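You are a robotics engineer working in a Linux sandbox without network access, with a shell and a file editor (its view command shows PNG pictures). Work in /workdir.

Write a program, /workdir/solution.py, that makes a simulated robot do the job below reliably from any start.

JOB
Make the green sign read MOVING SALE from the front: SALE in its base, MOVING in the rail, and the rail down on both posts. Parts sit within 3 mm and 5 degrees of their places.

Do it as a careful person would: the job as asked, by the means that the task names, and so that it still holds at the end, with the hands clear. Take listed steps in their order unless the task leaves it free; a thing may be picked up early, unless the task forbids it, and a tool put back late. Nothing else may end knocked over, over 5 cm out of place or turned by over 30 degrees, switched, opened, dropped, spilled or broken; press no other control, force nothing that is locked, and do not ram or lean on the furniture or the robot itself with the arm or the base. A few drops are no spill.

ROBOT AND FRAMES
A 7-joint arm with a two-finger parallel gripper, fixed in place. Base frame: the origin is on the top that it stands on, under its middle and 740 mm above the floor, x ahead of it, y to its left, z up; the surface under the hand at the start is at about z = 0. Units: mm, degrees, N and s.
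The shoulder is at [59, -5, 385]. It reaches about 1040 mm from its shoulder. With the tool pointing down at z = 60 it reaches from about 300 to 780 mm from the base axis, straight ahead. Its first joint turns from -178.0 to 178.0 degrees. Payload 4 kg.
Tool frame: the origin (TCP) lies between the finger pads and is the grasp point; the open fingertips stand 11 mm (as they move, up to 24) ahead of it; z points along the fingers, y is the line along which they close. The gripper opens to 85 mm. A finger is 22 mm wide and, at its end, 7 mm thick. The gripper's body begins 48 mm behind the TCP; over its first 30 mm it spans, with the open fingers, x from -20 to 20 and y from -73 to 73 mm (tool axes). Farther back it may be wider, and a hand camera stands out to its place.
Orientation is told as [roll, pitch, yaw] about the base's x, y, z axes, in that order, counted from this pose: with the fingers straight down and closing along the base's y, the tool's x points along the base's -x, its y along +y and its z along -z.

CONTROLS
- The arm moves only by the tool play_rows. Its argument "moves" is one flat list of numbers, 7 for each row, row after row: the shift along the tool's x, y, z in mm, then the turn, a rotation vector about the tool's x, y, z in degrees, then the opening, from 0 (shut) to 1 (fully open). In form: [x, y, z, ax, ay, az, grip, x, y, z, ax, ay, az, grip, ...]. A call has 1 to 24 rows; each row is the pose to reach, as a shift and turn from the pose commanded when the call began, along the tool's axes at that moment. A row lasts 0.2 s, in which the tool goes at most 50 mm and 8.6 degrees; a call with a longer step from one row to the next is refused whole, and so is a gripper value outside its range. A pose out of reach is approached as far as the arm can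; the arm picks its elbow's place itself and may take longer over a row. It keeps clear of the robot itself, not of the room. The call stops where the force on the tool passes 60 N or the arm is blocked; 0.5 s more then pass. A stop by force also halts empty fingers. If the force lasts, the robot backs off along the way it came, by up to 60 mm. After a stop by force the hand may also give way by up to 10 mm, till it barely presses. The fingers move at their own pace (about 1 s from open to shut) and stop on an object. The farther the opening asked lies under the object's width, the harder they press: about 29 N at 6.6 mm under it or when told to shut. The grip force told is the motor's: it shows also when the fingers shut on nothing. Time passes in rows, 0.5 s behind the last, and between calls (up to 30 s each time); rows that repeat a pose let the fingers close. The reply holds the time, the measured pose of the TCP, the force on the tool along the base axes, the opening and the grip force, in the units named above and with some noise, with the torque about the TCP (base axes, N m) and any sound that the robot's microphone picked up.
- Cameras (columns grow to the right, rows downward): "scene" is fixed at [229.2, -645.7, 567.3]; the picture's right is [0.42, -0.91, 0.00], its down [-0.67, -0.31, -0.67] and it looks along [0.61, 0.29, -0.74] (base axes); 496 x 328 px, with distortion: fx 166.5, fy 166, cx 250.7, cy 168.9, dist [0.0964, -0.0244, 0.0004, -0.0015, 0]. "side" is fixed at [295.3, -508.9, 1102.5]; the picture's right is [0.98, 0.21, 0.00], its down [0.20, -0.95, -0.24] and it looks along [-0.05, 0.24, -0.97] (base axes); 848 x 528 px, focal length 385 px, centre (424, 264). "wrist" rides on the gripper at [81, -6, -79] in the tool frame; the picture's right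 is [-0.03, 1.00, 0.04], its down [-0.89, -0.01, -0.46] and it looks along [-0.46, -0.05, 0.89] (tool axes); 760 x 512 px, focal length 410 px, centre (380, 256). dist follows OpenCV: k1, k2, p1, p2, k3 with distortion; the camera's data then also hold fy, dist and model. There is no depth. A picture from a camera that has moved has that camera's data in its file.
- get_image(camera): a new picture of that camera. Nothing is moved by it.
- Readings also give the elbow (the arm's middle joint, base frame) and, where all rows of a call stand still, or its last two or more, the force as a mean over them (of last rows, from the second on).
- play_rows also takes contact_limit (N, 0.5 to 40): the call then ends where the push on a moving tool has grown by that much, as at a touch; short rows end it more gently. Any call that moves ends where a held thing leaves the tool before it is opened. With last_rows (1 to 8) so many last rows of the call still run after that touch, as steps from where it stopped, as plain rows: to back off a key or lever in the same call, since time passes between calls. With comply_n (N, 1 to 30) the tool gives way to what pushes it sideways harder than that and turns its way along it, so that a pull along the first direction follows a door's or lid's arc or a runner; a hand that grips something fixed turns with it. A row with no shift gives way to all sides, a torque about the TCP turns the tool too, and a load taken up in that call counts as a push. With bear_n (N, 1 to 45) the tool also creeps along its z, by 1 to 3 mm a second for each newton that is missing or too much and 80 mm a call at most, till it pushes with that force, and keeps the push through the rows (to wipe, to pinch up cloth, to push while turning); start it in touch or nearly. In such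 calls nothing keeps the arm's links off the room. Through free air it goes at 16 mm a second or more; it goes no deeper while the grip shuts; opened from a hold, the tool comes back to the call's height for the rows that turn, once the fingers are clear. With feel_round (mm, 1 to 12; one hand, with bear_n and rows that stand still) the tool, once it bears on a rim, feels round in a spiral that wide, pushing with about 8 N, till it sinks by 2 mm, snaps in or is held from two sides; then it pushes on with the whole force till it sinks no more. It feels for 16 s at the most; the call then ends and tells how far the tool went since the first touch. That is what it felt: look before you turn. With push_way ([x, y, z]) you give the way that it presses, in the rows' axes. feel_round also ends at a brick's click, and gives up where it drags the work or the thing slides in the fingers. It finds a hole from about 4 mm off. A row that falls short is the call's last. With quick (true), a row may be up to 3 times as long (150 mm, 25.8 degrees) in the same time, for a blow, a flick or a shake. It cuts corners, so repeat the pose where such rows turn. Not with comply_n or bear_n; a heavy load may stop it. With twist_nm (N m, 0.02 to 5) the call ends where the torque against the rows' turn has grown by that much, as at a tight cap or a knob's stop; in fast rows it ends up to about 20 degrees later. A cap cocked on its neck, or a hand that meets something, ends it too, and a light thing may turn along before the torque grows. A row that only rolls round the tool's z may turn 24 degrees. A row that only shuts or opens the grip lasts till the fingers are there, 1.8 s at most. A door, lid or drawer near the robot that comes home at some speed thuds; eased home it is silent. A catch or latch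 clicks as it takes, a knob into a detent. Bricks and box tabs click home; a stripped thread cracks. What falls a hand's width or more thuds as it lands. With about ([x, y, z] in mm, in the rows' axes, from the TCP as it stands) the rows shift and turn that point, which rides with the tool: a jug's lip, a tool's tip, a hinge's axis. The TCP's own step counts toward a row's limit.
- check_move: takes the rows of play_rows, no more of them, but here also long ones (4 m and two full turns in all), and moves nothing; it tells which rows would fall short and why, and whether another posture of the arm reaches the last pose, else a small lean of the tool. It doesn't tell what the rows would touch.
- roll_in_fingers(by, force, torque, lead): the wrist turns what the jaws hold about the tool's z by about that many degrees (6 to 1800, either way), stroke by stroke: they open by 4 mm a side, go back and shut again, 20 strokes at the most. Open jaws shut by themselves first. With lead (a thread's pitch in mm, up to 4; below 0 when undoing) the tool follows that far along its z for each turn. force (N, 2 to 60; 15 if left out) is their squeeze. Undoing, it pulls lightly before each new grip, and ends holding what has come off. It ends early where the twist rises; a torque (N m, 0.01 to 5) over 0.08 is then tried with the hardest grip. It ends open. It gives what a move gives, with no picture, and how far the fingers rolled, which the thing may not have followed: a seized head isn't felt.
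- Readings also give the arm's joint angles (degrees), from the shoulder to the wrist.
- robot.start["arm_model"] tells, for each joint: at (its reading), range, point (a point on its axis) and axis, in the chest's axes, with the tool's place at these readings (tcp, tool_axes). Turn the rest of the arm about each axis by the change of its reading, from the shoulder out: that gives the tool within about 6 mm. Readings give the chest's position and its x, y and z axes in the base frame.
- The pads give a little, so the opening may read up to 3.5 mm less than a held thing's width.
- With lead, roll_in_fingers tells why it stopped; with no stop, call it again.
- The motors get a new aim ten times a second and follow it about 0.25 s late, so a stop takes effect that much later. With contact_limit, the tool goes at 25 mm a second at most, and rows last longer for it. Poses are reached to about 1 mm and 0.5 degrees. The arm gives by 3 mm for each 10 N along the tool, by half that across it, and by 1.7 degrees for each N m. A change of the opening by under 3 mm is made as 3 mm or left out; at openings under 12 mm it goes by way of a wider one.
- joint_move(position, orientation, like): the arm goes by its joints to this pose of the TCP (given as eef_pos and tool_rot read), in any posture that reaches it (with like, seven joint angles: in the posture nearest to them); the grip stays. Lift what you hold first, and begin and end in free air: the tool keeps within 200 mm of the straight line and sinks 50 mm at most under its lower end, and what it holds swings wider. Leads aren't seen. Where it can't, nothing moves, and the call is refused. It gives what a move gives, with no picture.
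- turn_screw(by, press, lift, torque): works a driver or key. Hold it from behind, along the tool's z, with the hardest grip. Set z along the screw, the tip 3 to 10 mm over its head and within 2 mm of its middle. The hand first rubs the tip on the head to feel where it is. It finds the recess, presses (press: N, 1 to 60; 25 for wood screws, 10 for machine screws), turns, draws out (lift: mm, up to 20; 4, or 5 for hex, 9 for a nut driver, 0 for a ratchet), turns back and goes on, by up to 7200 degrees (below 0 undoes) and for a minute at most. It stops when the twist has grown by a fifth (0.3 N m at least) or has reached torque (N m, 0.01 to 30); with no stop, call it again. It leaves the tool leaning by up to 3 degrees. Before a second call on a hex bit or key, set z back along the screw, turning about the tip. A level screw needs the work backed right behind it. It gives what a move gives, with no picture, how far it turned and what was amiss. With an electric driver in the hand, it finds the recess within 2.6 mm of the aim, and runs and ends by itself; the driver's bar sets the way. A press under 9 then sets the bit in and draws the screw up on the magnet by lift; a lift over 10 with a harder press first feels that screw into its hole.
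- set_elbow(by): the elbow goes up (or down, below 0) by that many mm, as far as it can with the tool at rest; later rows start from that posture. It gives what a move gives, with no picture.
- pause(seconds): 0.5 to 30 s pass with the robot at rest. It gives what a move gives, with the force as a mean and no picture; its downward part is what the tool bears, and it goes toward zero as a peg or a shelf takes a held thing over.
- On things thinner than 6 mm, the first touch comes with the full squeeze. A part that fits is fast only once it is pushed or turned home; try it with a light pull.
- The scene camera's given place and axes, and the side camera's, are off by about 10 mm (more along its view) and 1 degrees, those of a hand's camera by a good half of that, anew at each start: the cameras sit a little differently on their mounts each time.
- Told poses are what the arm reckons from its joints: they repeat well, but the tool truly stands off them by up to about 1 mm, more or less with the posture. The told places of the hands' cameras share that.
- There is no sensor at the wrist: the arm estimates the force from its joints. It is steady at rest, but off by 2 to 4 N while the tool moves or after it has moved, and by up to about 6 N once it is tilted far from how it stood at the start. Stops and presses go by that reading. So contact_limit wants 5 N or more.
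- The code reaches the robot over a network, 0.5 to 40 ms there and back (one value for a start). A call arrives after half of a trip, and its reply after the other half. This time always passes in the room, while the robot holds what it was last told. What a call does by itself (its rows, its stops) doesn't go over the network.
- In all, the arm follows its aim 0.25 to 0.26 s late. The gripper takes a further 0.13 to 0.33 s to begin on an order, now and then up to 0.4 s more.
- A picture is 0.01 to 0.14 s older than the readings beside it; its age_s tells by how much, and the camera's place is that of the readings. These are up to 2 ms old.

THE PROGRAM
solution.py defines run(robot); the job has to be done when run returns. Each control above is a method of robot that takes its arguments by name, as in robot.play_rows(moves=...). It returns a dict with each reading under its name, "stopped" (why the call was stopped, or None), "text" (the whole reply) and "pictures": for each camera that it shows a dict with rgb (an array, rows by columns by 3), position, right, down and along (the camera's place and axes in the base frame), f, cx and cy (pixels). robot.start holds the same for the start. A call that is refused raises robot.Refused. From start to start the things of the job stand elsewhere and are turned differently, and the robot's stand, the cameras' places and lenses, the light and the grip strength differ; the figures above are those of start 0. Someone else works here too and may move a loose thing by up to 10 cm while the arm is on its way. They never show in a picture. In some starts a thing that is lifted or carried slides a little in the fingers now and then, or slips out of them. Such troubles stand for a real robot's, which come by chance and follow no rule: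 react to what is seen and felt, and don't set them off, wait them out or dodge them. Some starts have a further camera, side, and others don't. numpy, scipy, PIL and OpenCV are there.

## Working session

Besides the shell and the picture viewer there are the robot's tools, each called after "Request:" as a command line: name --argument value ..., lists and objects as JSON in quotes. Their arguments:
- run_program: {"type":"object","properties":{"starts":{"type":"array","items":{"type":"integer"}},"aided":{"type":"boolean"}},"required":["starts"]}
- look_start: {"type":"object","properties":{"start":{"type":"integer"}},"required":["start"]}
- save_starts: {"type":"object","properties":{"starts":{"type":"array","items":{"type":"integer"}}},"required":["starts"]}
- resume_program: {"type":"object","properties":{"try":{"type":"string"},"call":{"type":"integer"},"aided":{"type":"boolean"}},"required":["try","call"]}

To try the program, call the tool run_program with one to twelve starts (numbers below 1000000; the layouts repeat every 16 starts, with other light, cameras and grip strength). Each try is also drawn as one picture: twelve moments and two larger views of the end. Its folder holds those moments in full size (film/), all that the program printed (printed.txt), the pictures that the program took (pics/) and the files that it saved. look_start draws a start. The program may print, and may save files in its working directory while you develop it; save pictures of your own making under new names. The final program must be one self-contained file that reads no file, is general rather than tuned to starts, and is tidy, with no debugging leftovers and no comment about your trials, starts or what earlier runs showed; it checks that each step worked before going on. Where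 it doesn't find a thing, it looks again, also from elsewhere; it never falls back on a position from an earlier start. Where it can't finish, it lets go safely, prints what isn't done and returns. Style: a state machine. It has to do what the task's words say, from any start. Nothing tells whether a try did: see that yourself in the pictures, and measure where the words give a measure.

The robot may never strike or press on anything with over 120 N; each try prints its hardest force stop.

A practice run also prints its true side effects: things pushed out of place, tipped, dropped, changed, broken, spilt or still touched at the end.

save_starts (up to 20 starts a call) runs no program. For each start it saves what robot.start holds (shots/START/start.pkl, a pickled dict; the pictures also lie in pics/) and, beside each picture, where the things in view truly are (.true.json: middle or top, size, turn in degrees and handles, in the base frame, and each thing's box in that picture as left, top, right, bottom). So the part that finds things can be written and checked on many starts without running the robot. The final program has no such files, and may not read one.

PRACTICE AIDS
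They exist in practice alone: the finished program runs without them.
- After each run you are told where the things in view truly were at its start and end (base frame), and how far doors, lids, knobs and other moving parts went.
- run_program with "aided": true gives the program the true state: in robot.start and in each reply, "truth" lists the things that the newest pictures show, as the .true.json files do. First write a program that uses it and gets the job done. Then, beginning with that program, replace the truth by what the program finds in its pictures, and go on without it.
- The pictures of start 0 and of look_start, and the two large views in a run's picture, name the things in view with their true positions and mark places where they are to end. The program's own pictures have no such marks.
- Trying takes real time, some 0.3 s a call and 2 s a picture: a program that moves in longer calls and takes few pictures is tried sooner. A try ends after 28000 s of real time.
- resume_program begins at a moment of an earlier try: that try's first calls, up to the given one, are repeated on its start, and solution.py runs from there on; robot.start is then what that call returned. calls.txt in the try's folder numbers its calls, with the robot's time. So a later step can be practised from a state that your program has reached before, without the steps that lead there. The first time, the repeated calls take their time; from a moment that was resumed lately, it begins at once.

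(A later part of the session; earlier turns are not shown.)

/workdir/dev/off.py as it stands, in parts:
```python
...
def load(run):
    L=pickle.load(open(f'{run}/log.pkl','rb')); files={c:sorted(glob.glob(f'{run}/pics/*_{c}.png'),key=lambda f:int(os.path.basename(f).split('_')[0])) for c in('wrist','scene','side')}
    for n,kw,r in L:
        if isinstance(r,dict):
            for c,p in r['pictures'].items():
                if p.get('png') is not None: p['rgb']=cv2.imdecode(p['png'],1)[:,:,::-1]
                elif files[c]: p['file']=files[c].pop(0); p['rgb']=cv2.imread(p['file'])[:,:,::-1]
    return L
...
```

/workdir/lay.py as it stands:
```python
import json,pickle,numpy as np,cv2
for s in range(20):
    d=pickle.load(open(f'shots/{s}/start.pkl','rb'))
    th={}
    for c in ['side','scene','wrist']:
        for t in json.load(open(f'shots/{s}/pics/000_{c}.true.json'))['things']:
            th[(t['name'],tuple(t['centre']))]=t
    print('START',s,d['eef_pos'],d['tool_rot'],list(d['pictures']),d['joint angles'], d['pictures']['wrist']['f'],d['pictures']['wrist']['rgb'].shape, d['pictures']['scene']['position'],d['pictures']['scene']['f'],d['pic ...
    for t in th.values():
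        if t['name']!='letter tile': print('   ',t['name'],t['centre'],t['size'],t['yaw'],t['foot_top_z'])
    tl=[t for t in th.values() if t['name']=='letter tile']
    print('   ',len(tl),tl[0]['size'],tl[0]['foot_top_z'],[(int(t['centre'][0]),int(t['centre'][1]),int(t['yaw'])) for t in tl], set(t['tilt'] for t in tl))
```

View /workdir/m.png

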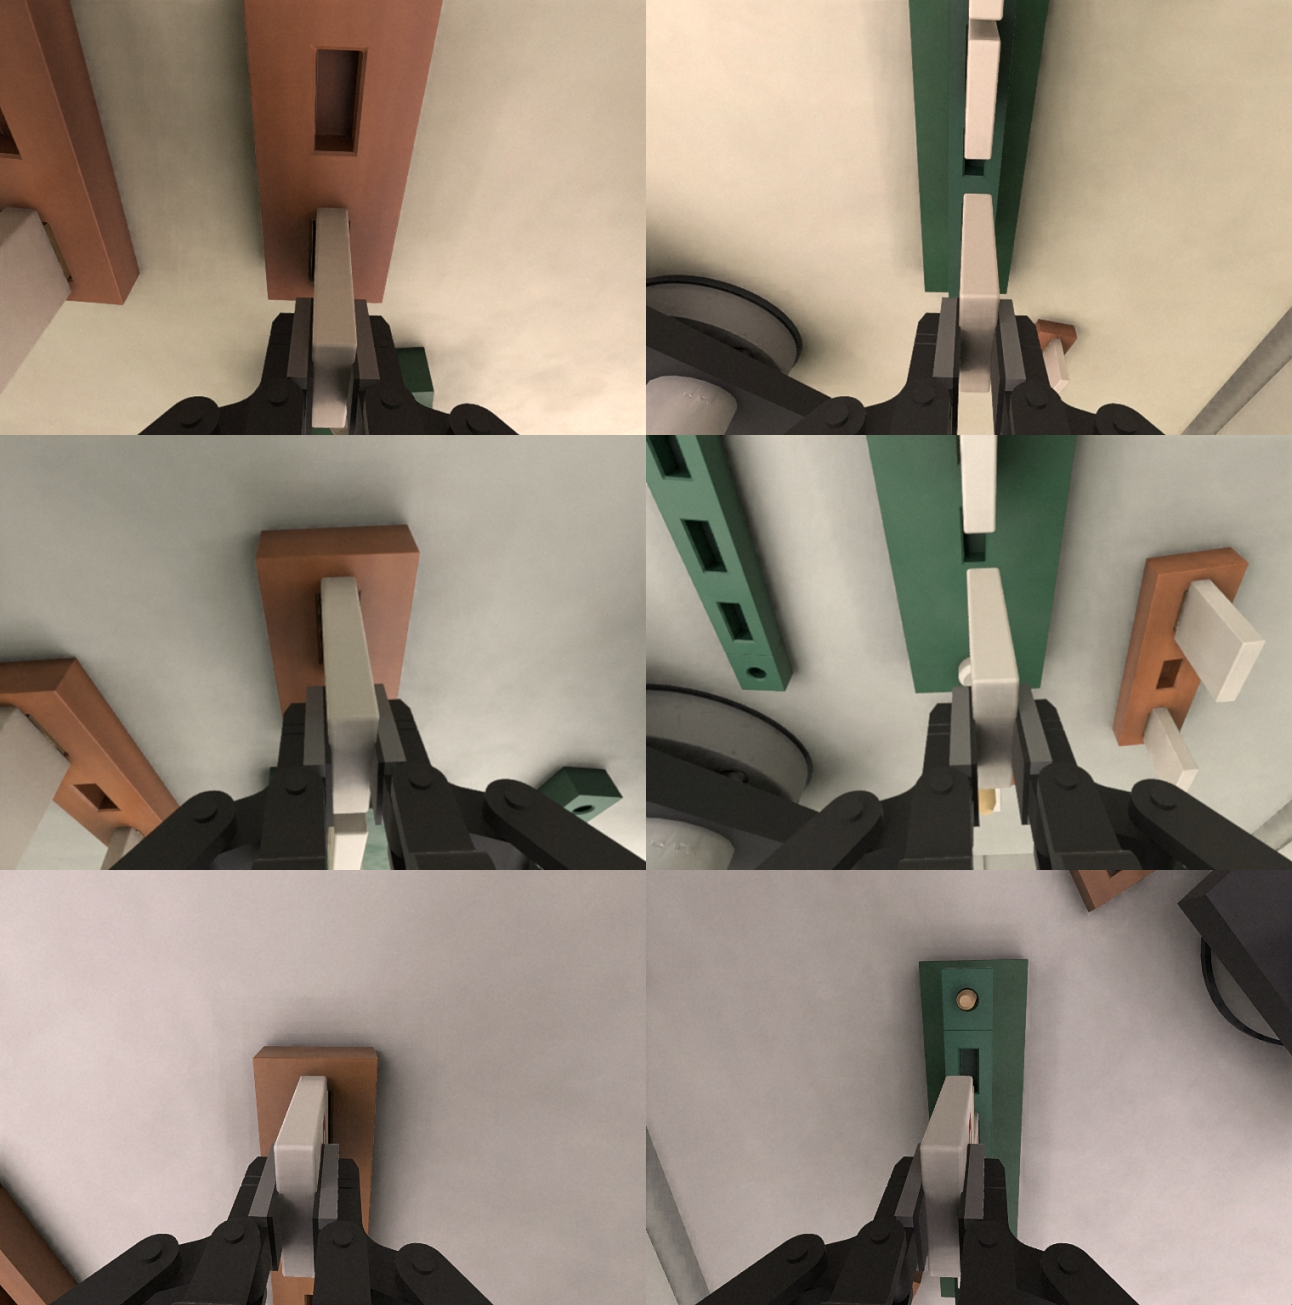

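```bash
cd /workdir && grep -h ' front ' runs/013*/notes.txt | sed 's/np.float64//g' | cut -c1-150; echo; for s in runs/013*; do echo -n "$s first tries: "; grep -c 'lower 0 0' $s/notes.txt | tr '\n' ' '; grep -c 'lower 1.6 0' $s/notes.txt; done; cat > /tmp/a.py <<'E'
exec(open('dev/off.py').read())
L=pickle.load(open('runs/013_start12/log.pkl','rb'))
for i in range(219,227):
    n,kw,r=L[i]
    if isinstance(r,str): print(i,n,kw,r); continue
    print(i,n,r.get('time_s'),r.get('eef_pos'),r.get('tool_rot'),r.get('joint angles'))
L=pickle.load(open('runs/013_start10/log.pkl','rb'))
for i in range(81,88):
    n,kw,r=L[i]
    print(i,n,r.get('time_s'),r.get('eef_pos'),r.get('finger_gap'),r.get('stopped'),[t['centre'] for t in r['truth'] if abs(t['centre'][0]-291)<10])
E
python3 /tmp/a.py; python3 lay.py | head -40
```

```text
26 front 0.902 [(0.0), (0.5225869353266168)] 0.988 -0.181 [ 89.73  -3.6  -87.87] 409.6
26 front 0.897 [(0.0), (0.531036724081898)] 0.983 -6.878 [ 72.03  -0.85 -71.86] 384.1
27 front 0.894 [(0.0), (0.5297367565810854)] 0.953 -7.202 [ 83.39  -0.9  -84.4 ] 433.8
26 front 0.908 [(0.0), (0.5287617809554761)] 0.994 -2.255 [ 87.31  -7.53 -86.75] 368.5
27 front 0.903 [(0.0), (0.5385115372115697)] 0.934 -7.291 [ 82.03  -5.63 -77.84] 357.4
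26 front 0.899 [(0.0), (0.5359116022099447)] 0.932 -9.63 [ 84.59  -5.11 -84.89] 447.5
25 front 0.848 [(0.0), (0.5297367565810854)] 0.959 -5.332 [ 81.96   6.07 -66.41] 393.2
25 front 0.9 [(0.0), (0.5274618134546636)] 0.984 -2.604 [ 77.14   6.23 -59.63] 412.1
26 front 0.881 [(0.0), (0.5141371465713357)] 0.998 -6.406 [ 80.71  12.5  -77.45] 391.1
26 front 0.905 [(0.0), (0.5105622359441014)] 0.993 -2.218 [ 75.34  -6.2  -79.3 ] 446.0
26 front 0.885 [(0.0), (0.5209619759506012)] 0.962 -3.293 [ 80.6   -2.58 -78.78] 395.6
27 front 0.911 [(0.0), (0.5287617809554761)] 0.954 -3.754 [ 79.95  -1.73 -83.2 ] 425.9

runs/013_start0 first tries: 11 1
runs/013_start1 first tries: 4 0
runs/013_start10 first tries: 1 0
runs/013_start11 first tries: 11 0
runs/013_start12 first tries: 8 1
runs/013_start2 first tries: 8 2
runs/013_start4 first tries: 9 1
runs/013_start5 first tries: 9 0
runs/013_start6 first tries: 11 2
runs/013_start7 first tries: 4 1
runs/013_start8 first tries: 11 0
runs/013_start9 first tries: 11 0
219 play_rows 382.7 [844.8, -255.3, 66.3] [0.1, -25.1, -49.6] [-12.0, 82.1, 3.7, 25.6, 14.2, 53.0, 135.6]
220 get_image None None None None
221 play_rows 383.9 [844.5, -255.3, 86.4] [0.1, -25.1, -49.6] [-12.0, 80.2, 3.5, 26.3, 14.2, 54.1, 136.0]
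222 play_rows 384.8 [844.3, -255.3, 141.2] [0.1, -25.0, -49.6] [-12.2, 76.1, 2.8, 25.6, 14.1, 58.8, 137.5]
223 play_rows 386.3 [835.3, -253.8, 278.1] [0.1, -25.1, -49.6] [-12.5, 69.2, 1.6, 16.2, 13.6, 74.5, 141.9]
224 joint_move {'position': [509.00900302614673, -9.309078680412497, 278.01038108292477], 'orientation': [0.3413501801552035, -25.00456112060656, 138.1127104242577], 'like': [-9.869983113235152, 41.03416208091466, 0.0, 76.19794106855967, -12.709198072906707, 84.65068178073199, -28.296806864621534]} it found no way there; nothing moved
225 get_image None None None None
226 play_rows 388.3 [833.8, -252.5, 317.0] [0.1, -25.4, -49.5] [-12.5, 72.4, 5.2, 1.8, 9.7, 85.1, 144.6]
81 play_rows 149.4 [291.7, 382.9, 69.5] 36.5 None [[291.0, 382.0, 38.0], [291.0, 382.0, 4.0]]
82 play_rows 151.3 [291.6, 382.8, 69.3] 11.6 None [[292.0, 382.0, 38.0], [291.0, 382.0, 4.0]]
83 get_image None None None None [[292.0, 382.0, 38.0], [291.0, 382.0, 4.0]]
84 play_rows 152.4 [291.3, 382.2, 89.6] 11.3 None [[292.0, 382.0, 58.0], [291.0, 382.0, 4.0]]
85 play_rows 153.6 [291.5, 382.2, 144.7] 0.0 stopped in row 2: the held thing left the tool; the commanded pose is now the measured one [[291.0, 381.0, 38.0], [291.0, 382.0, 4.0]]
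86 get_image None None None None [[291.0, 381.0, 38.0], [291.0, 382.0, 4.0]]
87 play_rows 154.5 [291.2, 382.3, 204.7] 0.0 None [[291.0, 382.0, 38.0], [291.0, 382.0, 4.0]]
START 0 [493.4, -228.3, 357.6] [0.0, 0.0, 0.0] ['scene', 'wrist', 'side'] [-9.6, 28.1, 29.4, 81.3, -13.9, 74.1, -140.1] 409.6 (512, 760, 3) [ 229.2 -645.7  567.3] 166.5 (328, 496, 3)
    sign rail [200.0, -349.0, 11.0] [416.0, 34.0, 22.0] -87.0 [0.0, 22.0]
    sign base [348.0, -312.0, 69.0] [426.0, 99.0, 138.0] -92.0 [0.0, 138.0]
    10 [50.0, 12.0, 73.0] [10.0, 83.0] [(472, -620, -89), (442, 70, 134), (308, 41, 87), (298, -687, 67), (487, 23, 134), (304, -24, 87), (323, -627, -116), (476, -685, 93), (469, -554, 97), (397, 117, 134)] {0}
START 1 [499.1, -214.5, 350.3] [0.0, 0.0, 0.0] ['scene', 'wrist', 'side'] [-6.3, 28.7, 31.8, 82.5, -15.3, 73.2, -140.6] 384.1 (512, 760, 3) [398.2 491.3 719.1] 204.6 (328, 496, 3)
    sign rail [295.0, 36.0, 4.0] [414.0, 34.0, 22.0] -148.0 [-7.0, 15.0]
    sign base [405.0, -84.0, 61.0] [424.0, 99.0, 137.0] -141.0 [-7.0, 130.0]
    10 [49.0, 12.0, 73.0] [3.0, 76.0] [(212, -403, 53), (711, -13, 38), (598, 249, 64), (40, -240, 42), (660, -53, 38), (569, 190, 64), (88, -196, -137), (172, -455, -128), (251, -351, 52), (762, 28, 38)] {0}
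START 2 [514.1, -175.4, 347.9] [0.0, 0.0, -0.1] ['scene', 'wrist', 'side'] [3.9, 30.1, 40.9, 83.3, -20.0, 74.0, -141.5] 447.5 (512, 760, 3) [ 58.3 641.9 717.6] 195.2 (328, 496, 3)
    sign rail [344.0, 116.0, 2.0] [392.0, 32.0, 21.0] -141.0 [-8.0, 12.0]
    sign base [473.0, 31.0, 56.0] [401.0, 93.0, 130.0] -130.0 [-8.0, 121.0]
    tile rack [310.0, -322.0, 2.0] [185.0, 52.0, 21.0] -144.0 [-8.0, 12.0]
    tile rack [256.0, -221.0, 2.0] [123.0, 52.0, 21.0] -139.0 [-8.0, 12.0]
    10 [47.0, 11.0, 69.0] [1.0, 70.0] [(310, -322, 41), (733, 105, 38), (561, 374, 26), (233, -241, 41), (684, 67, 38), (506, 347, 26), (279, -200, 41), (260, -358, 38), (359, -285, 36), (781, 143, 38)] {0}
START 3 [401.4, -365.9, 288.3] [0.0, 0.0, 0.0] ['scene', 'wrist', 'side'] [-44.5, 31.7, 4.2, 85.8, -2.5, 62.6, -130.7] 408.7 (512, 760, 3) [221.4 487.1 567.7] 245.7 (328, 496, 3)
    sign rail [298.0, 8.0, 9.0] [399.0, 32.0, 21.0] -141.0 [-1.0, 20.0]
    tile rack [197.0, -362.0, 9.0] [188.0, 53.0, 21.0] -171.0 [-1.0, 20.0]
    sign base [363.0, -100.0, 65.0] [409.0, 95.0, 132.0] -132.0 [-1.0, 131.0]
    tile rack [92.0, -248.0, 9.0] [126.0, 53.0, 21.0] -179.0 [-1.0, 20.0]
    10 [48.0, 11.0, 70.0] [8.0, 79.0] [(197, -362, 9), (651, -9, 43), (622, 198, 38), (61, -248, 1), (605, -52, 43), (572, 159, 41), (124, -247, 1), (135, -372, 9), (259, -352, 5), (697, 33, 43)] {0}
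START 4 [480.4, 227.3, 292.8] [0.0, 0.0, 0.0] ['scene', 'wrist', 'side'] [10.5, 31.8, -27.9, 89.3, 16.1, 62.9, 137.8] 393.2 (512, 760, 3) [ 223.3 -488.5  563.1] 228.9 (328, 496, 3)
    sign rail [326.0, -59.0, 6.0] [404.0, 33.0, 21.0] -45.0 [-5.0, 16.0]
    tile rack [323.0, 312.0, 6.0] [190.0, 54.0, 21.0] -33.0 [-5.0, 16.0]
    sign base [408.0, 46.0, 62.0] [413.0, 96.0, 134.0] -45.0 [-5.0, 129.0]
    tile rack [175.0, 250.0, 6.0] [127.0, 54.0, 21.0] 0.0 [-5.0, 16.0]
    10 [48.0, 12.0, 71.0] [5.0, 76.0] [(769, -141, 155), (323, 312, 147), (143, 250, 180), (573, -267, 119), (377, 278, 147), (207, 249, 180), (543, -211, 119), (829, -163, 159), (710, -119, 159), (270, 346, 147)] {0}
START 5 [327.9, 309.4, 299.7] [0.1, 0.0, 0.0] ['scene', 'wrist', 'side'] [43.5, 20.4, -7.3, 102.5, 3.0, 57.1, 128.1] 412.1 (512, 760, 3) [ 52.7 494.6 721.2] 244.9 (328, 496, 3)
    sign rail [380.0, 240.0, 8.0] [414.0, 34.0, 22.0] 60.0 [-3.0, 18.0]
    sign base [461.0, 37.0, 65.0] [424.0, 99.0, 137.0] -129.0 [-3.0, 134.0]
    tile rack [630.0, 355.0, 8.0] [130.0, 55.0, 22.0] -90.0 [-3.0, 18.0]
    10 [49.0, 12.0, 73.0] [7.0, 80.0] [(313, -268, 71), (731, 278, 86), (630, 387, 90), (221, -188, 48), (726, 213, 86), (629, 322, 90), (264, -140, -136), (292, -329, 71), (335, -206, -109), (735, 343, 86)] {0}
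START 6 [339.9, -424.6, 295.1] [-0.1, -0.1, 0.0] ['scene', 'wrist', 'side'] [-54.5, 32.2, 3.6, 83.5, -2.2, 64.3, -121.4] 391.1 (512, 760, 3) [223.  489.2 722.8] 246.5 (328, 496, 3)
    sign rail [301.0, 48.0, 5.0] [419.0, 34.0, 22.0] -136.0 [-6.0, 16.0]
    tile rack [184.0, -402.0, 5.0] [198.0, 56.0, 22.0] -177.0 [-6.0, 16.0]
    tile rack [105.0, -221.0, 5.0] [132.0, 56.0, 22.0] -104.0 [-6.0, 16.0]
    10 [50.0, 12.0, 74.0] [4.0, 78.0] [(184, -402, 3), (702, 42, 23), (614, 254, 41), (98, -253, 76), (641, 16, 23), (564, 211, 41), (113, -189, 76), (119, -405, 3), (250, -399, 4), (763, 67, 23)] {0}
START 7 [397.7, 366.0, 321.5] [0.0, 0.0, 0.0] ['scene', 'wrist', 'side'] [42.3, 29.9, -7.7, 82.7, 4.1, 67.7, 129.4] 446.0 (512, 760, 3) [218.8 636.8 569.5] 156.8 (328, 496, 3)
    sign rail [324.0, 163.0, 9.0] [418.0, 34.0, 22.0] -136.0 [-2.0, 20.0]
    tile rack [551.0, 386.0, 9.0] [131.0, 56.0, 22.0] -102.0 [-2.0, 20.0]
    sign base [441.0, 75.0, 67.0] [428.0, 100.0, 138.0] -129.0 [-2.0, 136.0]
```

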